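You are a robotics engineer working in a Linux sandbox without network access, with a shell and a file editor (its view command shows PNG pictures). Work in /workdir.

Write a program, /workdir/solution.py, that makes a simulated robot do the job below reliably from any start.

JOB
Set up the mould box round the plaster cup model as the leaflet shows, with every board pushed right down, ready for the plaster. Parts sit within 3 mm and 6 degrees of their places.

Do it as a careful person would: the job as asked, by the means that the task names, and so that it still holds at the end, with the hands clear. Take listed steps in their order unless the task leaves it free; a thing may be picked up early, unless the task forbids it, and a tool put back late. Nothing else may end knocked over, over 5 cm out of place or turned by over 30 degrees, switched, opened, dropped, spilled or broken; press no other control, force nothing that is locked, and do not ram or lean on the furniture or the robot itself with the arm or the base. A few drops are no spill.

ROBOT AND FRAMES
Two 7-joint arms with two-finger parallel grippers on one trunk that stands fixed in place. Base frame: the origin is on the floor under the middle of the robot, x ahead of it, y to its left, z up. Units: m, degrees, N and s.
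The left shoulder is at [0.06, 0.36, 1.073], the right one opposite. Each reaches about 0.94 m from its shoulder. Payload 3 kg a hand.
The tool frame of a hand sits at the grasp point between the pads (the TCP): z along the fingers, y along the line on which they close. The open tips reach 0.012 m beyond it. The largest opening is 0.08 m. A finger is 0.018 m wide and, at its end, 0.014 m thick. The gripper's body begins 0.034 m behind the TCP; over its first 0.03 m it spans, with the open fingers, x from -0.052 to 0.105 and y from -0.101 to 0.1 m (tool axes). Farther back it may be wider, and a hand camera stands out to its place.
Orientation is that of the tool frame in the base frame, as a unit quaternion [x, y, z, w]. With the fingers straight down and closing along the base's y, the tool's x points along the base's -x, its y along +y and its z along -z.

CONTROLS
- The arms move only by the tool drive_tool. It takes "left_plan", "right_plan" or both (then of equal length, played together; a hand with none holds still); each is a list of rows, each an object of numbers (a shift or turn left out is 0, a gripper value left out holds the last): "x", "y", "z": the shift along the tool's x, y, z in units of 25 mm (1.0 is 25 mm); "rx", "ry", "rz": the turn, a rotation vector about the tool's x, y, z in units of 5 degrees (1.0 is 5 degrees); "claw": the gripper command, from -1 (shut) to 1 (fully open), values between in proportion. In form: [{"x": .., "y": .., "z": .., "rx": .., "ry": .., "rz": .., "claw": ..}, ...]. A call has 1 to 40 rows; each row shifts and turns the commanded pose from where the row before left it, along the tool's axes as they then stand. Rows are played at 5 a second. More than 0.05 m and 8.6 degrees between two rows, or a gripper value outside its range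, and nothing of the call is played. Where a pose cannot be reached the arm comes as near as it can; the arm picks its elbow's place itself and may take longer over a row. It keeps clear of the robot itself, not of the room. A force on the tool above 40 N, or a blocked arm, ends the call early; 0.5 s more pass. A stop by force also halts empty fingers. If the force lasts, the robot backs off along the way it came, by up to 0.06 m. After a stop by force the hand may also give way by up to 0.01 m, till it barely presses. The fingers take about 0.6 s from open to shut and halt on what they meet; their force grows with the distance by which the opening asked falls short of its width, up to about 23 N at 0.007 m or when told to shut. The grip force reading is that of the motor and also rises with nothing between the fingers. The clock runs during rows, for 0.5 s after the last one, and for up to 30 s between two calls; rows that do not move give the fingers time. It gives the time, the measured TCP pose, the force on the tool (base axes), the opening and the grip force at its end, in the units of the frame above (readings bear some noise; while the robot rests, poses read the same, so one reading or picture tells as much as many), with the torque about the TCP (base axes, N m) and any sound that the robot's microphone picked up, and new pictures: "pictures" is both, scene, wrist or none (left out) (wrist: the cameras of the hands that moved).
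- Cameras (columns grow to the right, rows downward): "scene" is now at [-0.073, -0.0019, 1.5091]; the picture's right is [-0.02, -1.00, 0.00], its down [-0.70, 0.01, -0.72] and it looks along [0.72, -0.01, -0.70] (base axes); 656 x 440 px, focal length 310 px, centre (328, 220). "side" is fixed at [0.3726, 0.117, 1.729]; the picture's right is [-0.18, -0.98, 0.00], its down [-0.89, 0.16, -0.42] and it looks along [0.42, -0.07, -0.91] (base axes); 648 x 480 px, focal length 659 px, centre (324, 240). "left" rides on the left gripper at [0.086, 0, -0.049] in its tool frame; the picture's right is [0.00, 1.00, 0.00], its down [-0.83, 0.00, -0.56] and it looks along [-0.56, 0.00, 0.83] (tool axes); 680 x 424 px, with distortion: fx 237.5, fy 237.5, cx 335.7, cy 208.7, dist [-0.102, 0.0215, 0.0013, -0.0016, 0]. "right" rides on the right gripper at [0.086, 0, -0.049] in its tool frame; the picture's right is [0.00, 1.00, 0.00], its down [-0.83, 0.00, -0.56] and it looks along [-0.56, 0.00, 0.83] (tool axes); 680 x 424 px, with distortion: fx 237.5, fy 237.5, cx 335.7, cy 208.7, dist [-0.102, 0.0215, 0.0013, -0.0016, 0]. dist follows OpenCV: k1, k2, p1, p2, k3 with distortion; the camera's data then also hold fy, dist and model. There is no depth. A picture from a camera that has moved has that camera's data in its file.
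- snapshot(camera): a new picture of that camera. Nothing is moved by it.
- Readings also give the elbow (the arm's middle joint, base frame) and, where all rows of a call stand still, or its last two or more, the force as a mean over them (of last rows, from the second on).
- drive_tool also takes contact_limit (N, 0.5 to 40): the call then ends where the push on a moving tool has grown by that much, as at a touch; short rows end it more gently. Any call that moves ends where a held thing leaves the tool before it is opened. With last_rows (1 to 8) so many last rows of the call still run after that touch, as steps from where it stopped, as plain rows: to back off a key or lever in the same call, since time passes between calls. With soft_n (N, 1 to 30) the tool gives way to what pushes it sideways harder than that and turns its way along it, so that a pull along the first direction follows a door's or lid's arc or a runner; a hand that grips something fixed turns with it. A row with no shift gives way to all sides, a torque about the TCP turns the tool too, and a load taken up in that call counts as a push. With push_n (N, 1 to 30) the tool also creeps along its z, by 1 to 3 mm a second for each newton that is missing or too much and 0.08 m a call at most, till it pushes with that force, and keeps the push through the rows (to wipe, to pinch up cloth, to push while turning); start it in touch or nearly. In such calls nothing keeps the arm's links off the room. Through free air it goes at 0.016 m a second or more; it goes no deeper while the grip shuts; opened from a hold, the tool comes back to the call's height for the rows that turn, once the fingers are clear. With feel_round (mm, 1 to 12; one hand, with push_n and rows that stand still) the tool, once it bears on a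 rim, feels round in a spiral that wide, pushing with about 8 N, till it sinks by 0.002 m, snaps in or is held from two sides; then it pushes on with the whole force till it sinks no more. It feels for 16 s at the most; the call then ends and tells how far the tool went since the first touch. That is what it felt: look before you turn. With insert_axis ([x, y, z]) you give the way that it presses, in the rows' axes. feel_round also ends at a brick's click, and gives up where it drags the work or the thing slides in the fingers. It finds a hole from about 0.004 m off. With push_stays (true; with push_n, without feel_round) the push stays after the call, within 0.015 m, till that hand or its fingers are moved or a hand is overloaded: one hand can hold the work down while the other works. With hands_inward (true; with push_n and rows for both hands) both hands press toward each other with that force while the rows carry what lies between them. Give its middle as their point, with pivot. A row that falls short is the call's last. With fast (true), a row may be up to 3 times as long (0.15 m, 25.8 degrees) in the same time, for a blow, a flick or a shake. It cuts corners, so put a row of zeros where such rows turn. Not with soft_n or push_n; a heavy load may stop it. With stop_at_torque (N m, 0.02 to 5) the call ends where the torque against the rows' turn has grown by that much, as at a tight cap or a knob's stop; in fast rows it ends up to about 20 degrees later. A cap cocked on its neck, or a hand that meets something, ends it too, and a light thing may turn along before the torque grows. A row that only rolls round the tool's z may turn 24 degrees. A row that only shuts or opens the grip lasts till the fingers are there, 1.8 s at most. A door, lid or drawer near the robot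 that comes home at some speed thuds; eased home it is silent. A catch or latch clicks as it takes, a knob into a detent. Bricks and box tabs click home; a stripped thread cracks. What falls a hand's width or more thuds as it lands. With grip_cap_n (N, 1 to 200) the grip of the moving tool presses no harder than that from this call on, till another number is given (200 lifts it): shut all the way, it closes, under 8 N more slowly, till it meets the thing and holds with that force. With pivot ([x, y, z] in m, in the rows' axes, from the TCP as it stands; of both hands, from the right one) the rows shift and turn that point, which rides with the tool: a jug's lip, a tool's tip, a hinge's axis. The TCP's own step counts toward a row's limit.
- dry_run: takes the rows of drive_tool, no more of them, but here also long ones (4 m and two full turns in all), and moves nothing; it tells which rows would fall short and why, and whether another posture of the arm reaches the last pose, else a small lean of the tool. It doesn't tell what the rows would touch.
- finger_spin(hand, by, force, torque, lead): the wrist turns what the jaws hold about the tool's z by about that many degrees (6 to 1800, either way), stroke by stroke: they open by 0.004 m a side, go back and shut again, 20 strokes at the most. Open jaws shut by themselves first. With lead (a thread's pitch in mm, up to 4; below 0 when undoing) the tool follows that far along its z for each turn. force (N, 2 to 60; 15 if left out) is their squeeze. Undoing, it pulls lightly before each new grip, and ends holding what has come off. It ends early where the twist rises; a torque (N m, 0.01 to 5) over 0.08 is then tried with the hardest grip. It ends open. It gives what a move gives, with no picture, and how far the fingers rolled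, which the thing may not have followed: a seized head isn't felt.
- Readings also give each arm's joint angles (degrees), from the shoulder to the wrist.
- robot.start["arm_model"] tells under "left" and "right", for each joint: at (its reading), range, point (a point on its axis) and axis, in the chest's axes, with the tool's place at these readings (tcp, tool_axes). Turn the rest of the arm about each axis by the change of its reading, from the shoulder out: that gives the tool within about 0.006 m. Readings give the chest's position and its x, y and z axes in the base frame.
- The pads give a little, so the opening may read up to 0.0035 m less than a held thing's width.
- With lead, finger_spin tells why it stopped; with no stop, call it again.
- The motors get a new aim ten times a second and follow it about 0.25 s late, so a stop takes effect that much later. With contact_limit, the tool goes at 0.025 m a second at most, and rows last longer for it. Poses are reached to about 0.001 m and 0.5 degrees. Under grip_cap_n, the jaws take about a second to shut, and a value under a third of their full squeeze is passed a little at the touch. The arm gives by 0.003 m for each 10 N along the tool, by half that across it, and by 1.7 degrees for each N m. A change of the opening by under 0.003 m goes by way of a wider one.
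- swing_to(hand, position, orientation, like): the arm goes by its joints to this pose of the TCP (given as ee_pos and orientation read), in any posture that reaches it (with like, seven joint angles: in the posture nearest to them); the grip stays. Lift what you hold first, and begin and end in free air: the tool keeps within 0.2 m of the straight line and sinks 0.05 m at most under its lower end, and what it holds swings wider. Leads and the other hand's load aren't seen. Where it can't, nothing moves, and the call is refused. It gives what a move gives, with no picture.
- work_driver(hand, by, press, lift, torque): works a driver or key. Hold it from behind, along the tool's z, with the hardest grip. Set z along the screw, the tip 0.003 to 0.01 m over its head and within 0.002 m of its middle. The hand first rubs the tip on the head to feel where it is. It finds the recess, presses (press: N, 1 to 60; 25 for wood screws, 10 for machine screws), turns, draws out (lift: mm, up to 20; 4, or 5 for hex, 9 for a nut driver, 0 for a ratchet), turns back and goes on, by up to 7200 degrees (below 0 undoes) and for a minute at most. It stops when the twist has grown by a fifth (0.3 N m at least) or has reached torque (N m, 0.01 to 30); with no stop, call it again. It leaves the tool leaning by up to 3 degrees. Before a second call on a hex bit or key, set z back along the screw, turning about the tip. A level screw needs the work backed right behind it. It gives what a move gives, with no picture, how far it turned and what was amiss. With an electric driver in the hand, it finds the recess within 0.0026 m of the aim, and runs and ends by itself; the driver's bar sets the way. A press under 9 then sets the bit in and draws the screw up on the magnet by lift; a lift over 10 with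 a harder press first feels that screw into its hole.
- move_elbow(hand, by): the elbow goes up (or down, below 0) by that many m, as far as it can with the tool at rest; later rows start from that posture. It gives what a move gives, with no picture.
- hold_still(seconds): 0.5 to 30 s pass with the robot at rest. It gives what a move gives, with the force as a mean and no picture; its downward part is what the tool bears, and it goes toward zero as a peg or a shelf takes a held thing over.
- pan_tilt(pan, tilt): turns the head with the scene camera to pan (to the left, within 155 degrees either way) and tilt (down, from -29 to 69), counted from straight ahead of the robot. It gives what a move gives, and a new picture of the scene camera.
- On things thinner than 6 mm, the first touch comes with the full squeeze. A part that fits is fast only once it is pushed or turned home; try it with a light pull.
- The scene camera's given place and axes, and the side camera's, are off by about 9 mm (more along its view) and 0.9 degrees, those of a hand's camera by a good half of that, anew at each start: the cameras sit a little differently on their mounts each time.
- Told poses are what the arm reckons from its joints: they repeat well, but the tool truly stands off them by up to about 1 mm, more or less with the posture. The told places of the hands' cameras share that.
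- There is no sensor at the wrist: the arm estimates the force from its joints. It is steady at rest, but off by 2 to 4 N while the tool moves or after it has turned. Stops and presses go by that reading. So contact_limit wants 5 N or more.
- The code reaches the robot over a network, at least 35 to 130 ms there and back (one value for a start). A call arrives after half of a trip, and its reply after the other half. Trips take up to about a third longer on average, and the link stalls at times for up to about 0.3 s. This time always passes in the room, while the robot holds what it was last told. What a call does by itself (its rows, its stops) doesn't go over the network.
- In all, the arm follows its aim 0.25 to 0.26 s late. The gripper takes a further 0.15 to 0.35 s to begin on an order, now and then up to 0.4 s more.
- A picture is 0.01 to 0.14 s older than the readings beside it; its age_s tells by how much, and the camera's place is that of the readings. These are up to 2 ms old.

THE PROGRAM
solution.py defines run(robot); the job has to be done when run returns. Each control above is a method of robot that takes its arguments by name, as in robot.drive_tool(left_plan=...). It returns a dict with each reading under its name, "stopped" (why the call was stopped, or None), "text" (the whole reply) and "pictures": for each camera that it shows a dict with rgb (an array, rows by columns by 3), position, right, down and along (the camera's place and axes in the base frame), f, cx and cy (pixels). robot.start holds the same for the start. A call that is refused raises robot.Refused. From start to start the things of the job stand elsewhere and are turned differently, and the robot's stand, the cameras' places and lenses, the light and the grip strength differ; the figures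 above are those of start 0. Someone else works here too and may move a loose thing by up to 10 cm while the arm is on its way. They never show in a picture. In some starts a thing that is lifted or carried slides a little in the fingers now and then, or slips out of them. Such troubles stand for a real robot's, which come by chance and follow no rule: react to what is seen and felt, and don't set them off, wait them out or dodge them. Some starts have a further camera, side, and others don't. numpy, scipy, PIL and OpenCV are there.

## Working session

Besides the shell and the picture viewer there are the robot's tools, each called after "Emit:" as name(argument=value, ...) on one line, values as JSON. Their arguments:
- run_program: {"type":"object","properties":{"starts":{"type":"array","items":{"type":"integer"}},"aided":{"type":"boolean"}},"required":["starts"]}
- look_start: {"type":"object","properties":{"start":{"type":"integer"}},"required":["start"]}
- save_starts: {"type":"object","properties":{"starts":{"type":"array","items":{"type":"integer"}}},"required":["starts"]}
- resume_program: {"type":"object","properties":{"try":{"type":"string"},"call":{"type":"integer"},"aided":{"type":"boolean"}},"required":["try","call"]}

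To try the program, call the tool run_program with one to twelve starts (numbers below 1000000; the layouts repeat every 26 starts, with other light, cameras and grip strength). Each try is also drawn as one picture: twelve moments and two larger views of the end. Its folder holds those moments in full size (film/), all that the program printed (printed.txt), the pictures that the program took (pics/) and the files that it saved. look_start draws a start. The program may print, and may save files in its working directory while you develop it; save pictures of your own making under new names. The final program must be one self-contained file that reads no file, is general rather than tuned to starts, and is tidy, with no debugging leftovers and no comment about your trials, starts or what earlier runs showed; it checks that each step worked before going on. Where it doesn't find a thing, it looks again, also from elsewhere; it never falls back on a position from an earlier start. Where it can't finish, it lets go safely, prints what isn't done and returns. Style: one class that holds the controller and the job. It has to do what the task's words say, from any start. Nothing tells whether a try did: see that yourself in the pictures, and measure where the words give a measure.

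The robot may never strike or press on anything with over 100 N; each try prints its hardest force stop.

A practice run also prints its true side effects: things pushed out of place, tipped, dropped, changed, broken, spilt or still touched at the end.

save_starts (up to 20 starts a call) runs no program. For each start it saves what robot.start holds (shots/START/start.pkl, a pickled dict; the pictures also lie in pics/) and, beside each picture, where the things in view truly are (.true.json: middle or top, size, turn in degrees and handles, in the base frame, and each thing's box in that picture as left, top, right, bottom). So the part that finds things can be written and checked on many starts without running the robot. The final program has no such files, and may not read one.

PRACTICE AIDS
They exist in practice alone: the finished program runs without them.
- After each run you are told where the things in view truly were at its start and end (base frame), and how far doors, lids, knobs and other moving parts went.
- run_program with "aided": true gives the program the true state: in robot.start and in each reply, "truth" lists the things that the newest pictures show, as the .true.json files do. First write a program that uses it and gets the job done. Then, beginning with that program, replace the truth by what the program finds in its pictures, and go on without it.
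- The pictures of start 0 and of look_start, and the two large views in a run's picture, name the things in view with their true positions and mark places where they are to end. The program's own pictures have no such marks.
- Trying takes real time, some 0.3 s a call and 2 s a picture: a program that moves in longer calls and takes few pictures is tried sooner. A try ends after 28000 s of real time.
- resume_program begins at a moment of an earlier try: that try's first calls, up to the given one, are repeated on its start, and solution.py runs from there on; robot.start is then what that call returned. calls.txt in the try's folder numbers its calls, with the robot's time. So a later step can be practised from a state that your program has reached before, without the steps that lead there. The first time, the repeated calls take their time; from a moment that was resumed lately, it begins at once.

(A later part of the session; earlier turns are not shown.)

```bash
cd /workdir; ls; wc -l src/*.py; cat src/a_head.py
```

```text
__pycache__
build.sh
dev
pics
runs
shots
solution.py
src
start0
summ.py
   412 src/a_head.py
   139 src/b_motion.py
   264 src/c_vision.py
   376 src/d_find.py
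   175 src/e_plan.py
   436 src/f_job.py
  1802 total
"""Set up the mould box round the plaster cup model, in the leaflet's order.

Lengths are in metres and angles in degrees. A pose is a 4 x 4 matrix in the base frame.
A part's own frame has its origin in the middle of its underside, with z up.
"""
from collections import Counter
from functools import cache, partial
from itertools import combinations, product
from types import SimpleNamespace as Record

import cv2
import numpy as np
from scipy.ndimage import distance_transform_edt, gaussian_filter, map_coordinates
from scipy.optimize import least_squares
from scipy.spatial import ConvexHull, KDTree
from scipy.spatial.transform import Rotation

TABLE = 0.74
PLATE_HALF, PLATE_THICK = 0.09, 0.024
PLATE_TOP = TABLE + PLATE_THICK
GROOVE_AT, GROOVE_WIDTH, GROOVE_HALF, GROOVE_DEPTH = 0.0595, 0.0097, 0.0803, 0.005
PIN_AT, PIN_HEIGHT = 0.0375, 0.008
SPINDLE_RADIUS, SPINDLE_HEIGHT = 0.006, 0.034
BOARD_HALF, BOARD_THICK, BEVEL = 0.08, 0.009, 0.0007
RACK_HALF, RACK_FLOOR, RACK_HEIGHT, RACK_PITCH = 0.055, 0.006, 0.022, 0.037
LEAFLET_HEIGHT = 0.27
MAP_HALF, MAP_CELL = 0.48, 0.004

# Round parts: (radius, height) of their outline from the bottom up.
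ROUND = {
    'key': [(0.0093, 0.0), (0.0093, 0.009), (0.0084, 0.0118), (0.0066, 0.0140), (0.0036, 0.0156), (0.001, 0.016)],
    'collar': [(0.0293, 0.0), (0.0293, 0.0112), (0.0285, 0.012)],
    'cup': [(0.027, 0.0), (0.0268, 0.012), (0.0255, 0.024), (0.0225, 0.036), (0.0175, 0.045)],
    'ring': [(0.0148, 0.0), (0.0148, 0.0092), (0.014, 0.010)],
}
DISCS = ('collar', 'ring')
CUP_PIN = [(0.004, 0.045), (0.004, 0.051), (0.003, 0.052)]
# Boards: height, and their cuts as (place along the board, depth); a depth below 0 is cut from below.
BOARD = {
    'pale': (0.085, [(-GROOVE_AT, 0.0425), (GROOVE_AT, 0.0425)]),
    'dark': (0.085, [(-GROOVE_AT, -0.0425), (0.0, 0.008), (GROOVE_AT, -0.0425)]),
    'bar': (0.034, [(-GROOVE_AT, -0.004), (GROOVE_AT, -0.004)]),
}
NAMES = {'key': 'mould key', 'collar': 'pouring collar', 'cup': 'cup model', 'ring': 'foot ring',
         'pale': 'pale board', 'dark': 'dark board', 'bar': 'bridge bar'}
# The leaflet's steps: the part, its place on the plate (x toward the leaflet) and its turn there.
STEPS = [('key', (x * PIN_AT, y * PIN_AT, PLATE_THICK), 0.0) for x, y in product((1, -1), (-1, 1))] \
    + [('collar', (0.0, 0.0, PLATE_THICK), 0.0), ('cup', (0.0, 0.0, PLATE_THICK + 0.012), 0.0),
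       ('ring', (0.0, 0.0, PLATE_THICK + 0.057), 0.0)] \
    + [('pale', (x * GROOVE_AT, 0.0, PLATE_THICK - GROOVE_DEPTH), 90.0) for x in (1, -1)] \
    + [('dark', (0.0, y * GROOVE_AT, PLATE_THICK - GROOVE_DEPTH), 0.0) for y in (1, -1)] \
    + [('bar', (0.0, 0.0, PLATE_THICK - GROOVE_DEPTH + 0.073), 90.0)]
# The heights over its seat from which and to which a part is lowered past each rim that it may catch on.
GATES = {'key': [(0.014, -0.004)], 'collar': [(0.04, -0.004)], 'cup': [(0.028, -0.004)], 'ring': [(0.013, -0.004)],
         'pale': [(0.011, -0.003)], 'dark': [(0.091, 0.047), (0.047, 0.0365)], 'bar': [(0.018, -0.003)]}
# How a thing is held: its width, and the height of the fingertips above its underside.
HOLD = {'key': (0.0186, 0.002), 'collar': (0.0586, 0.002), 'cup': (0.054, 0.008), 'ring': (0.0296, 0.002),
        'pale': (BOARD_THICK, 0.062), 'dark': (BOARD_THICK, 0.062), 'bar': (BOARD_THICK, 0.0195),
        'spindle': (2 * SPINDLE_RADIUS, 0.019), 'cup top': (0.049, 0.029)}
GRIP_ALONG = {'pale': (0.0, -0.018, 0.018, -0.036, 0.036), 'dark': (-0.009, 0.009, -0.018, 0.018, -0.036, 0.036),
              'bar': (0.0, -0.018, 0.018, -0.036, 0.036, -0.054, 0.054, -0.07, 0.07)}

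# How well a pixel matches a material. Its red and its blue are logarithms of their ratio to its green,
# and its light is its brightest channel, all counted from the colour of the table.
MATERIALS = {
    'table': lambda red, blue, light: ramp(light, 0.35, 0.5) * band(red, -0.1, 0.13, 0.05) * band(blue, -0.18, 0.14, 0.06),
    'plate': lambda red, blue, light: ramp(red, -0.08, -0.18) * band(blue, -0.3, 0.17, 0.1),
    'key': lambda red, blue, light: ramp(blue, -0.3, -0.6) * ramp(red + 0.3 * blue, 0.12, 0.04) * ramp(light, 0.3, 0.45),
    'brass': lambda red, blue, light: ramp(blue, -0.15, -0.4) * ramp(red + 0.3 * blue, 0.14, 0.06) * ramp(light, 0.3, 0.45),
    'collar': lambda red, blue, light: ramp(blue, 0.15, 0.3) * ramp(red, -0.05, -0.15),
    'cup': lambda red, blue, light: ramp(light, 0.35, 0.5) * band(red, -0.09, 0.15, 0.06) * band(blue, -0.33, 0.17, 0.1),
    'ring': lambda red, blue, light: ramp(light, 0.7, 0.4) * band(red, -0.14, 0.2 + ramp(light, 0.26, 0.0), 0.07)
    * band(blue, -0.21 - 3.0 * ramp(light, 0.26, 0.0), 0.25, 0.1),
    'black': lambda red, blue, light: MATERIALS['ring'](red, blue, 0.5 * light) * ramp(light, 0.65, 0.12),
    'pale': lambda red, blue, light: band(red, 0.045, 0.37, 0.06) * ramp(blue, -0.06, -0.13) * ramp(light - red, 0.0, 0.2),
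    'dark': lambda red, blue, light: band(red, 0.16, 0.78, 0.15) * ramp(light, 0.8, 0.62) * ramp(blue + 2.6 * red, -0.15, 0.05),
    'pale top': lambda red, blue, light: band(red, 0.04, 0.22, 0.06) * band(blue, -0.5, -0.08, 0.07) * ramp(light, 0.7, 0.9),
    'dark top': lambda red, blue, light: band(red, 0.26, 0.6, 0.14) * band(light, 0.33, 0.68, 0.12) * ramp(blue, -0.9, -0.7),
    'bar': lambda red, blue, light: ramp(red, 0.6, 0.8) * ramp(light, 0.15, 0.28),
}

HANDS = ('left', 'right')
OTHER = {'left': 'right', 'right': 'left'}
WRIST_BACK, WRIST_OFFSET, ARM_LENGTH = 0.207, 0.088, 0.719
TURN_MIDDLE, TURN_RANGE = {'left': -45.0, 'right': 45.0}, 150.0
OPEN, TIP = 0.08, 0.012
HIGH, HOVER, EASY_REACH, HANDS_APART = 1.05, 0.06, 0.778, 0.3
OVER_ALL = PLATE_TOP + 0.095
# Where to try next, in a part's own x and y, when it has come down on a rim.
HOPS = 0.0011 * np.array([(0, 0), (0, 0), (1, 0), (-1, 0), (0, 1), (0, -1), (2, 0), (-2, 0)])


class Stuck(Exception):
    """The job can't go on."""


def pose(place=(0.0, 0.0, 0.0), yaw=0.0, pitch=0.0):
    """A frame at this place, turned about the vertical and then about its own y."""
    cy, sy, cp, sp = np.cos(np.radians(yaw)), np.sin(np.radians(yaw)), np.cos(np.radians(pitch)), np.sin(np.radians(pitch))
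    return np.array([[cy * cp, -sy, cy * sp, place[0]], [sy * cp, cy, sy * sp, place[1]],
                     [-sp, 0.0, cp, place[2]], [0.0, 0.0, 0.0, 1.0]])


def hand_pose(place, yaw=0.0, tilt=0.0):
    """Fingers down, the camera looking toward yaw; a tilt above 0 leans the fingertips that way."""
    return pose(place, yaw, 180.0 - tilt)


def rigid(place, matrix):
    out = np.eye(4)
    out[:3, :3], out[:3, 3] = matrix, place
    return out


def nudge(step):
    """The frame for a shift (first three numbers) and a rotation vector (last three)."""
    return rigid(step[:3], Rotation.from_rotvec(step[3:]).as_matrix())


def inverse(frame):
    return rigid(-frame[:3, :3].T @ frame[:3, 3], frame[:3, :3].T)


def apply(frame, points):
    return np.asarray(points) @ frame[:3, :3].T + frame[:3, 3]


def shifted(frame, shift):
    return rigid(frame[:3, 3] + shift, frame[:3, :3])


def raised(frame, height):
    return shifted(frame, (0.0, 0.0, height))


def gap(first, second):
    """The level distance between two frames."""
    return np.linalg.norm(first[:2, 3] - second[:2, 3])


def yaw_of(frame):
    return np.degrees(np.arctan2(-frame[0, 1], frame[1, 1]))


def wrap(angle, period=360.0):
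    return (angle + period / 2) % period - period / 2


def heading(angle):
    return np.array([np.cos(np.radians(angle)), np.sin(np.radians(angle)), 0.0])


def unit(vectors):
    return vectors / np.maximum(np.linalg.norm(vectors, axis=-1, keepdims=True), 1e-12)


def ramp(value, zero, one):
    return np.clip((value - zero) / (one - zero), 0.0, 1.0)


def band(value, low, high, soft):
    return ramp(value, low - soft / 2, low + soft / 2) * ramp(value, high + soft / 2, high - soft / 2)


def corners(low, high):
    return np.array(list(product(*zip(low, high))))


def finger_boxes(opening):
    """Both fingers as boxes (low corner, high corner) in the tool frame."""
    half = opening / 2
    steps = [(0.0092, 0.0, 0.0145, -0.008, 0.012), (0.0095, 0.006, 0.020, -0.018, -0.008),
             (0.0105, 0.003, 0.027, -0.036, -0.018)]
    boxes = []
    for wide, inner, outer, top, tip in steps:
        boxes.append(((-wide, half + inner, top), (wide, half + outer, tip)))
        boxes.append(((-wide, -half - outer, top), (wide, -half - inner, tip)))
    return boxes


def body_boxes():
    """The gripper's body, its camera and the wrist as boxes in the tool frame."""
    return [((-0.022, -0.102, -0.06), (0.022, 0.102, -0.034)), ((-0.033, -0.104, -0.13), (0.033, 0.104, -0.06)),
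            ((-0.054, -0.02, -0.10), (-0.02, 0.02, -0.04)), ((0.072, -0.018, -0.09), (0.113, 0.018, -0.055)),
            ((0.083, -0.018, -0.06), (0.10, 0.018, -0.043)), ((0.03, -0.01, -0.10), (0.08, 0.01, -0.062)),
            ((-0.06, -0.09, -0.28), (0.06, 0.09, -0.11))]


def part_boxes(kind):
    """A part as boxes in its own frame."""
    if kind == 'plate':
        return [((-PLATE_HALF, -PLATE_HALF, 0.0), (PLATE_HALF, PLATE_HALF, PLATE_THICK))]
    if kind == 'slot':
        return [((-RACK_HALF, -RACK_PITCH / 2, -RACK_FLOOR), (RACK_HALF, RACK_PITCH / 2, RACK_HEIGHT - RACK_FLOOR))]
    if kind == 'spindle':
        return [((-SPINDLE_RADIUS, -SPINDLE_RADIUS, 0.0), (SPINDLE_RADIUS, SPINDLE_RADIUS, SPINDLE_HEIGHT))]
    if kind in ROUND:
        rings = ROUND[kind] + (CUP_PIN if kind == 'cup' else [])
        return [((-r, -r, z0), (r, r, z1)) for (r, z0), (_, z1) in zip(rings, rings[1:]) if z1 > z0]
    height, cuts = BOARD[kind]
    spans, start = [], -BOARD_HALF
    for at, depth in cuts:
        spans.append((start, at - GROOVE_WIDTH / 2, 0.0, height))
        start = at + GROOVE_WIDTH / 2
        spans.append((at - GROOVE_WIDTH / 2, start, max(0.0, -depth), height - max(0.0, depth)))
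    spans.append((start, BOARD_HALF, 0.0, height))
    return [((x0, -BOARD_THICK / 2, z0), (x1, BOARD_THICK / 2, z1)) for x0, x1, z0, z1 in spans]


def box_skin(low, high, cell=0.004):
    """Points all over a box's faces."""
    axes = [np.linspace(a, b, int((b - a) / cell) + 2) for a, b in zip(low, high)]
    points = np.stack(np.meshgrid(*axes), -1).reshape(-1, 3)
    return points[((points == low) | (points == high)).any(1)]


@cache
def part_skin(kind):
    """Points all over a part, in its own frame."""
    if kind == 'plate':
        return np.vstack([box_skin((-PLATE_HALF, -PLATE_HALF, PLATE_THICK / 2), (PLATE_HALF, PLATE_HALF, PLATE_THICK), 0.006)]
                         + [round_skin([(0.003, PIN_HEIGHT)], 6) + (x, y, PLATE_THICK) for x, y in product((-PIN_AT, PIN_AT), repeat=2)])
    if kind == 'slot':
        return box_skin(*part_boxes(kind)[0], 0.006)
    if kind == 'spindle':
        return round_skin([(SPINDLE_RADIUS, z) for z in np.linspace(0.0, SPINDLE_HEIGHT, 8)], 12)
    if kind in BOARD:
        return box_skin((-BOARD_HALF, -BOARD_THICK / 2, 0.0), (BOARD_HALF, BOARD_THICK / 2, BOARD[kind][0]), 0.006)
    radii, heights = np.transpose(ROUND[kind] + (CUP_PIN if kind == 'cup' else []))
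    return round_skin([(np.interp(z, heights, radii), z) for z in np.linspace(0.0, heights[-1], int(heights[-1] / 0.003) + 2)], 32)


def hull_samples(kind, count, random):
    """Points strewn over a part's hull, counted from its middle, their normals scaled by area, and that middle."""
    skin = part_skin(kind)
    middle = (skin.min(0) + skin.max(0)) / 2
    hull = ConvexHull(skin - middle)
    triangles = hull.points[hull.simplices]
    areas = np.linalg.norm(np.cross(*(triangles[:, 1:] - triangles[:, :1]).transpose(1, 0, 2)), axis=1)
    chosen = np.searchsorted(np.cumsum(areas), (np.arange(count) + 0.5) / count * areas.sum())
    points = (random.dirichlet(np.ones(3), count)[..., None] * triangles[chosen]).sum(1)
    return points, hull.equations[chosen, :3] * hull.area / count, middle


def distance(points, boxes):
    """The least distance from the points to the boxes; below 0 where a point is inside one."""
    if not len(points):
        return np.inf
    low, high = np.array(boxes).transpose(1, 0, 2)[:, :, None]
    beyond = np.maximum(low - points, points - high)
    return float((np.linalg.norm(np.maximum(beyond, 0.0), axis=-1) + np.minimum(beyond.max(-1), 0.0)).min())


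def grip_pose(kind, tilt, along=0.0):
    """The hand's pose in the frame of the thing that it holds, with the pads' lowest part on the thing."""
    frame = hand_pose((0.0, 0.0, 0.0), 0.0, tilt)
    touch, corner = apply(frame, [(0.005 * np.clip(tilt / 30.0, -1, 1), 0.0, TIP), (0.009 * np.sign(tilt), 0.0, TIP)])
    return shifted(frame, (along - touch[0], 0.0, HOLD[kind][1] - corner[2]))


def fallen_grips(kind):
    """Ways to take a part however it lies, each as (cost, pose, held, width, way).

    The hand has the pose, in the part's frame, as the fingers shut on that width, and held once the part hangs in them.
    It comes and goes along the way, in its own axes.
    """
    ahead = np.array([0.0, 0.0, 1.0])
    if kind in ROUND:
        for yaw, tilt in product(range(0, 360, 20), (0, 15, -20, -45)):
            grip = pose(yaw=yaw) @ grip_pose(kind, tilt)
            yield 0.02 * abs(tilt), grip, grip, HOLD[kind][0], ahead
        return
    height, cuts = BOARD[kind]
    # The fingers pinch an edge. Where it lies low they come rolled, one over it and one under, and lever the board up.
    for edge, tilt, roll, yaw in product((0, 90, 180, 270), (0, -25, 25, -45, 45), (0, -20, 20, -35, 35, -50, 50, -60, 60), (0, 180)):
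        half, out = (BOARD_HALF, height / 2) if edge % 180 == 0 else (height / 2, BOARD_HALF)
        depth, side = min(0.017 + 0.00015 * abs(roll), 1.3 * out), np.sign(roll)
        width = depth * np.sin(np.radians(abs(roll))) + BOARD_THICK * np.cos(np.radians(roll))
        for along in np.linspace(0.012 - half, half - 0.012, 1 + 2 * int(half / 0.02)):
            tips = pose((0.0, 0.0, height / 2), 0.0, edge) @ pose((along, 0.0, out)) @ hand_pose((0, 0, 0), yaw, tilt) @ pose((0.0, 0.0, depth))
            rolled = nudge((0.0, side * BOARD_THICK / 2, 0.0, np.radians(roll), 0.0, 0.0)) @ pose((0.0, -side * width / 2, -TIP))
            yield 0.04 * abs(roll) + 0.015 * abs(tilt) + 10.0 * abs(along), tips @ rolled, tips @ pose((0.0, 0.0, -TIP)), width, ahead
    # The fingers' corners span a board that lies flat, from the end of a cut to the far edge.
    for (at, depth), face, yaw in product((cuts[0], cuts[-1]), (-1, 1), (0, 180)):
        tilt = 45.0 * np.sign(at) * (-1 if yaw == 0 else 1)
        corner = pose((at, 0.0, (height - depth) / 2)) @ nudge((0.0, 0.0, 0.0, face * np.pi / 2, 0.0, 0.0)) @ hand_pose((0, 0, 0), yaw, tilt)
        grip = corner @ pose((-0.009 * np.sign(tilt), 0.0, -TIP))
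        yield 3.0, grip, grip, height - abs(depth), unit(np.array([np.sign(tilt), 0.0, 1.0]))


def stances(kind):
    """The ways in which a part can stand, as (cost, its frame over the middle of the spot), the right way up first."""
    for cost, pitch in ((0.0, 0.0), (3.0, 90.0), (3.0, -90.0), (5.0, 180.0))[:4 if kind in BOARD else 1]:
        points = apply(pose(pitch=pitch), part_skin(kind))
        yield cost, pose(-np.r_[(points.min(0) + points.max(0))[:2] / 2, points[:, 2].min()], 0.0, pitch)


def lowest(frame, boxes):
    return min(apply(frame, corners(*box))[:, 2].min() for box in boxes)


def between_pads(held):
    """A part's frame in the tool's, once the pads have squared it."""
    frame = pose((held[0, 3], 0.0, held[2, 3]), 0.0, np.degrees(np.arctan2(held[0, 2], held[2, 2])))
    return frame if held[1, 1] > 0.0 else frame @ pose(yaw=180.0)


def first_hit(eye, points, solids, margin):
    """At what share of the way from the eye to each point it meets one of the solids, each a frame with its boxes."""
    out = np.full(len(points), np.inf)
    for frame, boxes in solids:
        back = inverse(frame)
        start = apply(back, eye)
        way = apply(back, points) - start
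        way[np.abs(way) < 1e-9] = 1e-9
        for low, high in boxes:
            a, b = (np.array(low) - margin - start) / way, (np.array(high) + margin - start) / way
            enter, leave = np.minimum(a, b).max(1), np.maximum(a, b).min(1)
            out = np.where((enter < leave) & (leave > 0.0), np.minimum(out, enter), out)
    return out


def hidden(eye, points, solids, margin):
    return first_hit(eye, points, solids, margin) < 1.0


def plate_edges(eye):
    """Points on the edges of the plate's top, their direction, the side that looks brighter, and no creases."""
    rows = []
    beside = np.r_[np.linspace(-0.05, 0.05, 26), -0.077, -0.073, -0.069, 0.069, 0.073, 0.077]
    for quarter in range(4):
        turn = pose((0.0, 0.0, PLATE_THICK), 90.0 * quarter)
        edge = [(GROOVE_AT + side * GROOVE_WIDTH / 2, y, side) for side in (-1, 1) for y in beside]
        edge += [(GROOVE_HALF, side * GROOVE_AT + y, 1) for side in (-1, 1) for y in (-0.002, 0.0, 0.002)]
        if eye @ turn[:3, 0] < PLATE_HALF:
            edge += [(PLATE_HALF, y, 1) for y in np.linspace(-0.085, 0.085, 30)]
        edge = np.array(edge)
        rows.append((apply(turn, edge * (1, 1, 0)), np.tile(turn[:3, 1], (len(edge), 1)), edge[:, 2:] * turn[:3, 0],
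                     np.zeros(len(edge), bool)))
    return [np.concatenate(column) for column in zip(*rows)]


def round_skin(rings, count=90):
    angle = np.linspace(0, 2 * np.pi, count, endpoint=False)
    return np.vstack([np.c_[r * np.cos(angle), r * np.sin(angle), np.full(count, z)] for r, z in rings])


def round_edges(rings, eye, count=48):
    """Points on the outline of a round body as seen from the eye, their direction, the way out, and no creases."""
    skin = round_skin(rings)
    along = unit(skin.mean(0) - eye)
    across = unit(np.cross(along, (0.31, 0.53, 0.79)))
    flat = (skin - eye) @ np.c_[across, np.cross(along, across)] / ((skin - eye) @ along)[:, None]
    order = cv2.convexHull((flat * 1000).astype(np.float32), returnPoints=False)[:, 0]
    order = np.r_[order, order[0]]
    run = np.r_[0, np.cumsum(np.linalg.norm(np.diff(flat[order], axis=0), axis=1))]
    at = (np.arange(count) + 0.5) / count * run[-1]
    points = np.stack([np.interp(at, run, skin[order, axis]) for axis in range(3)], 1)
    tangents = unit(np.diff(skin[order], axis=0))[np.searchsorted(run, at) - 1]
    return points, tangents, points - skin.mean(0), np.zeros(count, bool)


def board_edges(kind, eye):
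    """Points on the edges of a board as seen from the eye, their direction, the way out, and which are creases."""
    height, cuts = BOARD[kind]
    x, y, z = np.eye(3)
    half = GROOVE_WIDTH / 2
    rims = [(side * BOARD_HALF * x, side * BOARD_HALF * x + height * z, side * x) for side in (-1, 1)]
    knees = []
    for level, up in ((height, 1), (0.0, -1)):
        mine = [(at, abs(depth)) for at, depth in cuts if depth * up > 0]
        stops = [-BOARD_HALF] + [at + side * half for at, _ in mine for side in (-1, 1)] + [BOARD_HALF]
        for a, b in zip(stops[::2], stops[1::2]):
            rims.append((a * x + level * z, b * x + level * z, up * z))
            knees += [(a * x + level * z, -x, up * z), (b * x + level * z, x, up * z)]
        for (at, depth), side in product(mine, (-1, 1)):
            mouth = (at + side * half) * x + level * z
            rims.append((mouth, mouth - up * depth * z, -side * x))
    edges = [(a + side * BOARD_THICK / 2 * y, b + side * BOARD_THICK / 2 * y, face, side * y)
             for a, b, face in rims for side in (-1, 1)]
    edges += [(knee - BOARD_THICK / 2 * y, knee + BOARD_THICK / 2 * y, first, second) for knee, first, second in knees]
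    rows = []
    for a, b, first, second in edges:
        facing = unit(eye - a) @ np.c_[first, second]
        crease = facing.min() > 0.08 and (b - a)[0] == 0.0
        if facing.max() < 0.0 or (facing.min() > 0.0 and not crease):
            continue
        length = np.linalg.norm(b - a)
        count = max(7, int(length / 0.004))
        spare = min(0.002, length / 3)
        points = a + np.linspace(spare, length - spare, count)[:, None] * unit(b - a)
        out = unit(np.cross(b - a, points - eye))
        out *= np.sign(out @ (first + second))[:, None]
        inset = (first + second) / 2 if crease else np.where((out @ first > out @ second)[:, None], second, first)
        rows.append((points - BEVEL * inset, np.tile(unit(b - a), (count, 1)), out, np.full(count, crease)))
    points, tangents, outward, creases = (np.concatenate(column) for column in zip(*rows))
    shown = ~hidden(eye, points + 0.0012 * np.where(creases[:, None], unit(eye - points), outward), [(np.eye(4), part_boxes(kind))], -0.0003)
    return points[shown], tangents[shown], outward[shown], creases[shown]


def shape_of(kind, screens, offset=np.eye(4)):
    """What to look for of a thing: its edges, the material inside them, and the solids that may hide them."""
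    if kind == 'plate':
        edges, material = plate_edges, None
    elif kind == 'cup':
        edges, material = partial(round_edges, CUP_PIN), 'brass'
    elif kind == 'cup body':
        edges, material = partial(round_edges, ROUND['cup']), 'cup'
    else:
        edges, material = partial(board_edges, kind) if kind in BOARD else partial(round_edges, ROUND[kind]), kind
    return Record(edges=edges, material=material, screens=screens, offset=offset)
```

```bash
cd /workdir; cat src/b_motion.py
```

```text
class MouldBox:
    """The controller of the two arms, and the job."""

    def __init__(self, robot):
        self.robot = robot
        self.reading = dict(robot.start)
        chest = rigid(robot.start['chest position'], np.array(robot.start['chest axes']).T)
        self.shoulder = {hand: apply(chest, robot.start['arm_model'][hand]['point'][1]) for hand in HANDS}
        self.home = {hand: hand_pose((place[0] + 0.36, place[1] * 1.06, HIGH + 0.02)) for hand, place in self.shoulder.items()}
        self.aim = {hand: self.tool(hand) for hand in HANDS}
        self.told_mount = {hand: inverse(self.tool(hand)) @ self.told_camera(robot.start['pictures'][hand])
                           for hand in HANDS}
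        self.mount = dict(self.told_mount)
        self.white = {}
        self.random = np.random.default_rng(0)
        self.plate = self.middle = self.leaflet = None
        self.table_map = self.ground = self.backdrop = None
        self.rack = []
        self.clutter = np.zeros((0, 3))
        self.loose = []
        self.refused = []
        self.active = None
        self.load = None
        self.cramped = set()
        self.rescues = 0
        self.steps = [Record(kind=kind, seat=pose(place, yaw), done=False, source=None, tries=0, slips=0, proud=0.0)
                      for kind, place, yaw in STEPS]

    # ------------------------------------------------------------------ moving

    def call(self, control, **arguments):
        reply = getattr(self.robot, control)(**arguments)
        self.reading.update(reply)
        return reply

    def tool(self, hand):
        """The measured pose of a hand."""
        return rigid(self.reading[hand + '_ee_pos'], Rotation.from_quat(self.reading[hand + '_orientation']).as_matrix())

    def opening(self, hand):
        return self.reading[hand + '_opening']

    def force(self, hand):
        return np.array(self.reading[hand + '_ft_force'])

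    def azimuth(self, hand, place):
        return np.degrees(np.arctan2(place[1] - self.shoulder[hand][1], place[0] - self.shoulder[hand][0]))

    def wrist_turn(self, hand, frame):
        """The hand's yaw counted from the way the arm points, on the side to which the wrist can turn."""
        return wrap(yaw_of(frame) - self.azimuth(hand, frame[:3, 3]) - TURN_MIDDLE[hand]) + TURN_MIDDLE[hand]

    def slack(self, hand, frame):
        """How far the arm is from being stretched at this pose."""
        way = frame[:3, 3] - WRIST_BACK * frame[:3, 2] - self.shoulder[hand]
        along = way @ frame[:3, 2]
        return ARM_LENGTH - np.hypot(along, np.sqrt(max(way @ way - along ** 2, 0.0)) - WRIST_OFFSET)

    def between(self, hand, start, goal, step=0.04, turn=8.0):
        """The poses of a straight move, which turns the way round that the wrist allows."""
        yaws = [self.wrist_turn(hand, end) + self.azimuth(hand, end[:3, 3]) for end in (start, goal)]
        leans = [pose(yaw=-yaw)[:3, :3] @ end[:3, :3] for yaw, end in zip(yaws, (start, goal))]
        lean = Rotation.from_matrix(leans[0].T @ leans[1]).as_rotvec()
        shift = goal[:3, 3] - start[:3, 3]
        angle = abs(yaws[1] - yaws[0]) + np.degrees(np.linalg.norm(lean))
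        count = int(np.ceil(max(np.linalg.norm(shift) / step, angle / turn, 1.0)))
        return [pose(start[:3, 3] + t * shift, yaws[0] + t * (yaws[1] - yaws[0]))
                @ rigid((0, 0, 0), leans[0] @ Rotation.from_rotvec(t * lean).as_matrix())
                for t in np.arange(1, count + 1) / count]

    @staticmethod
    def rows(start, path):
        out = []
        for here, there in zip([start] + path, path):
            step = inverse(here) @ there
            turn = Rotation.from_matrix(step[:3, :3]).as_rotvec(degrees=True)
            out.append(dict(zip(('x', 'y', 'z', 'rx', 'ry', 'rz'), map(float, np.r_[step[:3, 3] / 0.025, turn / 5.0]))))
        return out

    def move(self, hand, *goals, step=0.04, turn=8.0, rest=1, opening=None, **options):
        """Go through these poses. Returns why the move was stopped, or None."""
        path = []
        for goal in goals:
            path += self.between(hand, path[-1] if path else self.aim[hand], goal, step, turn)
        path += [goals[-1]] * rest
        rows = self.rows(self.aim[hand], path)
        if opening is not None:
            rows[0]['claw'] = float(np.clip(2 * opening / OPEN - 1, -1, 1))
        for first in range(0, len(rows), 40):
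            try:
                stopped = self.call('drive_tool', **{hand + '_plan': rows[first:first + 40]}, **options)['stopped']
            except self.robot.Refused as refusal:
                stopped = f'refused: {refusal}'
            if stopped:
                self.aim[hand] = self.tool(hand)
                return stopped
        self.aim[hand] = goals[-1]
        return None

    def miss(self, hand, goal, point=(0.0, 0.0, 0.0)):
        """What the hand lacks to be at the goal, in base axes: the shift of a point that it carries, and the turn."""
        tool = self.tool(hand)
        return apply(goal, point) - apply(tool, point), Rotation.from_matrix(goal[:3, :3] @ tool[:3, :3].T).as_rotvec(degrees=True)

    def settle(self, hand, goal, point=(0.0, 0.0, 0.0), near=0.0006, square=0.35, tries=4):
        """In free air, take out what is left of the error, on those axes where it is over half a step of the arm."""
        for _ in range(tries):
            turn = self.miss(hand, goal)[1]
            turn = turn * (np.abs(turn) > square)
            shift = self.miss(hand, goal, np.multiply(point, not turn.any()))[0]
            shift = shift * (np.abs(shift) > near)
            if not (shift.any() or turn.any()):
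                break
            self.aim[hand] = rigid(goal[:3, 3] - shift, Rotation.from_rotvec(-turn, degrees=True).as_matrix() @ goal[:3, :3])
            self.move(hand, goal)

    def go(self, hand, *goals, **options):
        """A move through free air. Returns whether the hand has arrived."""
        if self.move(hand, *goals, **options):
            return False
        self.settle(hand, goals[-1], near=0.002, square=1.0, tries=2)
        shift, turn = self.miss(hand, goals[-1])
        return np.linalg.norm(shift) < 0.005 and np.linalg.norm(turn) < 2.5

    def set_fingers(self, hand, opening):
        self.call('drive_tool', **{hand + '_plan': [{'claw': float(np.clip(2 * opening / OPEN - 1, -1, 1))}]})

    def within_reach(self, hand, frame, spare=0.025):
        """This pose, drawn in toward the shoulder as far as is needed."""
        while self.slack(hand, frame) < spare:
            frame = shifted(frame, -0.005 * heading(self.azimuth(hand, frame[:3, 3])))
        return frame

    def park(self, hand):
        """Take a hand up and back to its own side."""
        here, home = self.aim[hand], self.home[hand]
        if np.linalg.norm(here[:3, 3] - home[:3, 3]) > 0.01:
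            self.go(hand, self.within_reach(hand, raised(here, max(0.0, HIGH - here[2, 3])), 0.005), home, step=0.048)
```

```bash
cd /workdir; cat src/c_vision.py
```

```text
    # ------------------------------------------------------------------ cameras

    @staticmethod
    def told_camera(picture):
        axes = Rotation.from_matrix(np.c_[picture['right'], picture['down'], picture['along']]).as_matrix()
        return rigid(picture['position'], axes)

    def make_view(self, camera, picture):
        view = Record(camera=camera, rgb=picture['rgb'], told=self.told_camera(picture),
                      focal=np.array([picture['f'], picture.get('fy', picture['f'])]),
                      centre=np.array([picture['cx'], picture['cy']]),
                      dist=np.array(picture.get('dist', np.zeros(5)), float), tool=None, colours={})
        if camera in HANDS:
            view.tool, view.opening = self.tool(camera), self.opening(camera)
        return view

    def look(self, camera):
        return self.make_view(camera, self.call('snapshot', camera=camera)['pictures'][camera])

    def camera_pose(self, view):
        return view.told if view.tool is None else view.tool @ self.mount[view.camera]

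    def eye(self, view):
        return self.camera_pose(view)[:3, 3]

    def project(self, view, points, camera=None):
        """Pixels of base-frame points; what is behind or far beside the camera lands outside the picture."""
        local = apply(inverse(self.camera_pose(view) if camera is None else camera), points)
        depth = np.maximum(local[..., 2], 1e-6)
        x, y = np.clip(local[..., 0] / depth, -3, 3), np.clip(local[..., 1] / depth, -3, 3)
        k1, k2, p1, p2, k3 = view.dist
        r2 = x * x + y * y
        gain = 1 + r2 * (k1 + r2 * (k2 + r2 * k3))
        bent = np.stack([x * gain + 2 * p1 * x * y + p2 * (r2 + 2 * x * x),
                         y * gain + p1 * (r2 + 2 * y * y) + 2 * p2 * x * y], -1)
        return bent * view.focal + view.centre

    def rays(self, view, pixels):
        """Unit directions in the base frame through these pixels."""
        lens = np.array([[view.focal[0], 0, view.centre[0]], [0, view.focal[1], view.centre[1]], [0, 0, 1]])
        flat = cv2.undistortPointsIter(np.array(pixels, float).reshape(-1, 1, 2), lens, view.dist, None, None,
                                       (cv2.TERM_CRITERIA_COUNT, 30, 0))[:, 0]
        return unit(np.c_[flat, np.ones(len(flat))]) @ self.camera_pose(view)[:3, :3].T

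    def clear_pixels(self, view, bodies=()):
        """1 where the picture shows the room, 0 on the hand itself and on these clouds of points."""
        mask = np.ones(view.rgb.shape[:2], np.float32)
        if view.tool is not None:
            bodies = [*bodies] + [apply(view.tool, box_skin(np.array(low) - 0.003, np.array(high) + 0.003, 0.01))
                                  for low, high in finger_boxes(view.opening) + body_boxes()[:1]]
        for body in bodies:
            ahead = apply(inverse(self.camera_pose(view)), body)
            body = body[np.hypot(*ahead[:, :2].T) < 2.6 * ahead[:, 2]]
            if len(body):
                cv2.fillConvexPoly(mask, cv2.convexHull(self.project(view, body).round().astype(np.int32)), 0.0)
        return mask

    @staticmethod
    def grid(middle, half, cell, height):
        """Points of a level square, as rows along y and columns along x."""
        steps = np.arange(-round(half / cell), round(half / cell) + 1) * cell
        x, y = np.meshgrid(middle[0] + steps, middle[1] + steps)
        return np.stack([x, y, np.full_like(x, height)], -1)

    def sample(self, view, points, *images):
        """The images' values where these gridded points appear; 0 outside the picture."""
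        pixels = self.project(view, points).astype(np.float32)
        return [cv2.remap(image, pixels[..., 0], pixels[..., 1], cv2.INTER_LINEAR) for image in images]

    def measure_white(self, view, middle):
        """The table's colour in this camera, against which the others are judged."""
        pixels, = self.sample(view, self.grid(middle, 0.2, 0.005, TABLE), view.rgb.astype(np.float32))
        pixels = pixels[pixels.sum(-1) > 0]
        bright = pixels[pixels.min(1) > 0.75 * np.percentile(pixels.min(1), 90)]
        return np.median(bright, axis=0)

    def colour(self, view, name):
        """How much each pixel looks like the named material, from 0 to 1."""
        if name not in view.colours:
            rgb = cv2.GaussianBlur(view.rgb.astype(np.float32), (0, 0), 0.7) / self.white[view.camera].astype(np.float32)
            red, _, blue = np.moveaxis(np.log((rgb + 0.04) / (rgb[..., 1:2] + 0.04)), -1, 0)
            # Where the red channel is at its limit, a warm colour is redder than it reads.
            red += ramp(view.rgb[..., 0], 245.0, 253.0) * np.maximum(np.minimum(-0.6 * blue, 0.13) - red, 0.0)
            view.colours[name] = MATERIALS[name](red, blue, rgb.max(-1)).astype(np.float32)
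        return view.colours[name]

    # ------------------------------------------------------------------ fitting models to pictures

    def find_edges(self, view, edges, solids, reach, material):
        """Look across each model edge for the picture's: (which are in view, how plain each is, pixels, normals).

        With a material, the edge is one at which that material ends or has a crease; without, one that gets brighter.
        """
        points, tangents, outward, creases = edges
        pixels = self.project(view, points)
        along = unit(self.project(view, points + 1e-4 * tangents) - pixels)
        normal = np.c_[along[:, 1], -along[:, 0]]
        normal *= np.sign(((self.project(view, points + 1e-4 * unit(outward)) - pixels) * normal).sum(1))[:, None]
        steps = np.arange(-reach - 2.0, reach + 2.01, 0.5)
        spots = pixels[:, None, None] + steps[:, None, None] * normal[:, None, None] \
            + np.array([-1.0, 0.0, 1.0])[:, None] * along[:, None, None]

        def across(image):
            return map_coordinates(image, (spots[..., 1], spots[..., 0]), order=1, mode='nearest').mean(2)

        smooth = cv2.GaussianBlur(view.rgb.astype(np.float32), (0, 0), 0.8)
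        profile = np.stack([across(smooth[..., channel]) for channel in range(3)], -1)
        slope = (profile[:, 2:] - profile[:, :-2]) / (profile.mean((1, 2))[:, None, None] + 20.0)
        slope = gaussian_filter(slope, (0, 1.0, 0), mode='nearest')[:, 3:-3]
        if material is None:
            strength = slope.mean(-1)
            score = np.sqrt(np.maximum(strength, 0.0))
        else:
            strength = np.linalg.norm(slope, axis=-1) / np.sqrt(3)
            match = across(self.colour(view, material))
            inner, outer = match[:, :-8], match[:, 8:]
            score = np.sqrt(strength) * np.where(creases[:, None], 0.4 + 0.4 * np.maximum(inner, outer),
                                                 (0.4 + 0.6 * inner) * (1.0 - 0.6 * outer))
        steps = steps[4:-4]
        peak = (strength[:, 1:-1] >= strength[:, 2:]) & (strength[:, 1:-1] > strength[:, :-2])
        score = score[:, 1:-1] * peak * (1.0 - 0.5 * (steps[1:-1] / reach) ** 2)
        each, best = np.arange(len(points)), score.argmax(1) + 1
        before, top, after = (strength[each, best + side] for side in (-1, 0, 1))
        offset = steps[best] + 0.25 * (before - after) / np.minimum(before - 2 * top + after, -1e-9)
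        size = np.array(view.rgb.shape[1::-1])
        hand = [(view.tool, finger_boxes(view.opening) + body_boxes()[:1])]
        seen = ((pixels > 4) & (pixels < size - 5)).all(1) & ~hidden(self.eye(view), points, hand + solids, 0.001)
        plain = score.max(1) * (seen & (score.max(1) > 0.05) & (top > 0.012))
        return seen, plain, pixels + offset[:, None] * normal, normal

    def fit(self, views, place, shapes, spread, reaches, mounts=None):
        """Fit a model to the pictures.

        place(numbers) is the model's pose, and mounts(numbers) the camera's pose on the hand if that is sought too.
        spread tells how far the numbers may be from 0. Returns them, the share of the edges in view that fit,
        and how plain those are that run across the model's length.
        """
        spread = np.array(spread)
        numbers = np.zeros(len(spread))
        for reach in reaches:
            found, marks = [], []
            for view, shape in product(views, shapes):
                frame = place(numbers) @ shape.offset
                points, tangents, outward, creases = shape.edges(apply(inverse(frame), self.eye(view)))
                edges = apply(frame, points), tangents @ frame[:3, :3].T, outward @ frame[:3, :3].T, creases
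                seen, plain, pixels, normal = self.find_edges(view, edges, shape.screens, reach, shape.material)
                good = plain > 0
                found.append((view, apply(shape.offset, points[good]), pixels[good], normal[good]))
                marks.append(np.c_[plain, np.abs(tangents[:, 0]) < 0.5][seen])

            def errors(scaled):
                frame = place(scaled * spread)
                mount = mounts and mounts(scaled * spread)
                return np.concatenate([
                    ((self.project(view, apply(frame, points), None if mount is None else view.tool @ mount) - pixels)
                     * normal).sum(1) for view, points, pixels, normal in found])

            scale = max(0.5, reach / 5)

            def softened(scaled):
                error = errors(scaled) / scale
                return np.r_[np.sign(error) * np.sqrt(np.log1p(error ** 2)), scaled]

            numbers = least_squares(softened, numbers / spread, max_nfev=25).x * spread
            if mounts:
                self.mount[views[0].camera] = mounts(numbers)
        close = np.abs(errors(numbers / spread)) < 1.0
        plain, crosswise = np.vstack(marks).T
        return Record(numbers=numbers, frame=place(numbers), count=int(close.sum()), share=close.sum() / max(len(plain), 1),
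                      ends=(plain * crosswise)[plain > 0][close].sum() / max(crosswise.sum(), 8))

    # ------------------------------------------------------------------ the plate

    def spot_plate(self, view):
        """Where a green square of the plate's size lies on the table in a far view, or None."""
        cell, middle = 0.006, np.array([0.65, 0.0, TABLE])
        points = self.grid(middle, 0.7, cell, PLATE_TOP)
        self.white[view.camera] = np.median(view.rgb[view.rgb.min(-1) > np.percentile(view.rgb.min(-1), 80)], axis=0)
        green, = self.sample(view, points, self.colour(view, 'plate'))
        best = (0.35, None)
        for yaw in range(0, 90, 10):
            far = np.abs(apply(pose(yaw=-yaw), self.grid((0, 0), 0.18, cell, 0.0))).max(-1)
            inside, around = far < PLATE_HALF, (far > PLATE_HALF + 0.015) & (far < PLATE_HALF + 0.045)
            score = cv2.filter2D(green, -1, (inside / inside.sum() - around / around.sum()).astype(np.float32))
            if score.max() > best[0]:
                best = (score.max(), pose(points.reshape(-1, 3)[score.argmax()] - (0, 0, PLATE_THICK), yaw))
        return best[1]

    def search_plate(self, view, guess, span, yaws, lifts=(0.0,)):
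        """The pose near the guess at which the plate's edges best meet those of the picture."""
        cell = 0.001
        green = self.colour(view, 'plate')
        shade = np.log(cv2.GaussianBlur(view.rgb[..., 1].astype(np.float32), (0, 0), 0.7) + 15.0)
        near_green = cv2.dilate(cv2.GaussianBlur(green, (0, 0), 1.0), np.ones((5, 5))) * self.clear_pixels(view)
        points, _, outward, _ = plate_edges(apply(inverse(guess), self.eye(view)))
        seen = ~hidden(self.eye(view), apply(guess, points), self.solids(), 0.001)
        best = (-np.inf, guess)
        for lift in lifts:
            level = self.grid(guess[:3, 3], span + 0.13, cell, guess[2, 3] + PLATE_THICK + lift)
            flat, weight = self.sample(view, level, shade, near_green)
            slopes = np.gradient(cv2.GaussianBlur(flat, (0, 0), 1.0))[::-1]
            damp = cv2.erode(weight, np.ones((2, 2))) / (np.hypot(*slopes) + 0.04)
            slopes = [cv2.GaussianBlur(slope * damp, (0, 0), 1.0) for slope in slopes]
            for yaw in yaws:
                turn = pose(yaw=yaw_of(guess) + yaw)
                column, row = (apply(turn, points[seen])[:, :2] / cell + 130).round().astype(int).T
                score = 0.0
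                for slope, lean in zip(slopes, apply(turn, outward[seen]).T):
                    kernel = np.zeros((261, 261), np.float32)
                    np.add.at(kernel, (row, column), lean)
                    score = score + cv2.matchTemplate(slope, kernel, cv2.TM_CCORR)
                if score.max() > best[0]:
                    row, column = np.unravel_index(score.argmax(), score.shape)
                    best = (score.max(), shifted(turn, level[row + 130, column + 130] - (0, 0, PLATE_THICK)))
        return best[1]

    def fit_plate(self, view, guess, held=()):
        """Fit the plate together with the boards that stand in it."""
        self.plate = guess
        shapes = [shape_of('plate', self.solids() + list(held))]
        shapes += [shape_of(step.kind, self.solids(step) + list(held) + [(guess, part_boxes('plate'))], step.seat)
                   for step in self.steps if step.done and step.kind in BOARD]
        return self.fit([view], lambda n: shifted(guess, n[:3]) @ pose(yaw=n[3]), shapes, (0.01, 0.01, 0.0003, 3.0), (4, 2.5, 2))

    def follow_plate(self, view, held=()):
        """Bring the plate's pose up to date from one picture. Returns whether it was seen."""
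        before = self.plate
        for span, yaws in ((0.0, ()), (0.02, np.arange(-6, 6.1, 2)), (0.13, np.arange(-45, 45, 3))):
            self.plate = before
            fit = self.fit_plate(view, self.search_plate(view, before, span, yaws) if span else before, held)
            if fit.share > 0.62 and fit.count > 50:
                self.plate = fit.frame
                return True
        self.plate = before
        return False

    def calibrate(self, views):
        """Find how a hand's camera truly sits, from its views of the plate. Returns whether they all agree."""
        hand = views[0].camera
        told, start = self.told_mount[hand], self.plate
        shapes, sightings = [shape_of('plate', self.solids())], []
        for view in views:
            rough = self.search_plate(view, start, 0.05, np.arange(-4.5, 4.6, 1.5), np.arange(-0.03, 0.031, 0.005))
            fit = self.fit([view], lambda n: rough @ nudge(n), shapes, (0.01, 0.01, 0.01, 0.02, 0.02, 0.05), (5, 3, 2))
            if fit.share < 0.5 or fit.count < 80:
                return False
            sightings.append((view, inverse(view.tool @ told) @ fit.frame))
        marks = corners((-0.07, -0.07, PLATE_THICK), (0.07, 0.07, PLATE_THICK))

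        def plate(n):
            return shifted(pose((*start[:2, 3], TABLE), yaw_of(start) + n[3]), n[:3])

        def errors(n):
            gaps = [apply(view.tool @ told @ nudge(n[4:]) @ seen, marks) - apply(plate(n), marks) for view, seen in sightings]
            return np.r_[np.ravel(gaps) / 0.001, n[2] / 0.0005, n[4:] / 0.01]

        first = least_squares(errors, np.zeros(10), loss='soft_l1', x_scale=0.01).x
        self.mount[hand] = told @ nudge(first[4:])
        fit = self.fit(views, lambda n: plate(np.r_[first[:2] + n[:2], n[2], first[3] + n[3]]),
                       shapes, (0.01, 0.01, 0.0001, 3.0) + (0.01,) * 6, (4, 2.5, 2),
                       mounts=lambda n: told @ nudge(first[4:] + n[4:]))
        self.plate = fit.frame
        return fit.share > 0.7 and all(gap(self.fit_plate(view, fit.frame).frame, fit.frame) < 0.001 for view in views)
```

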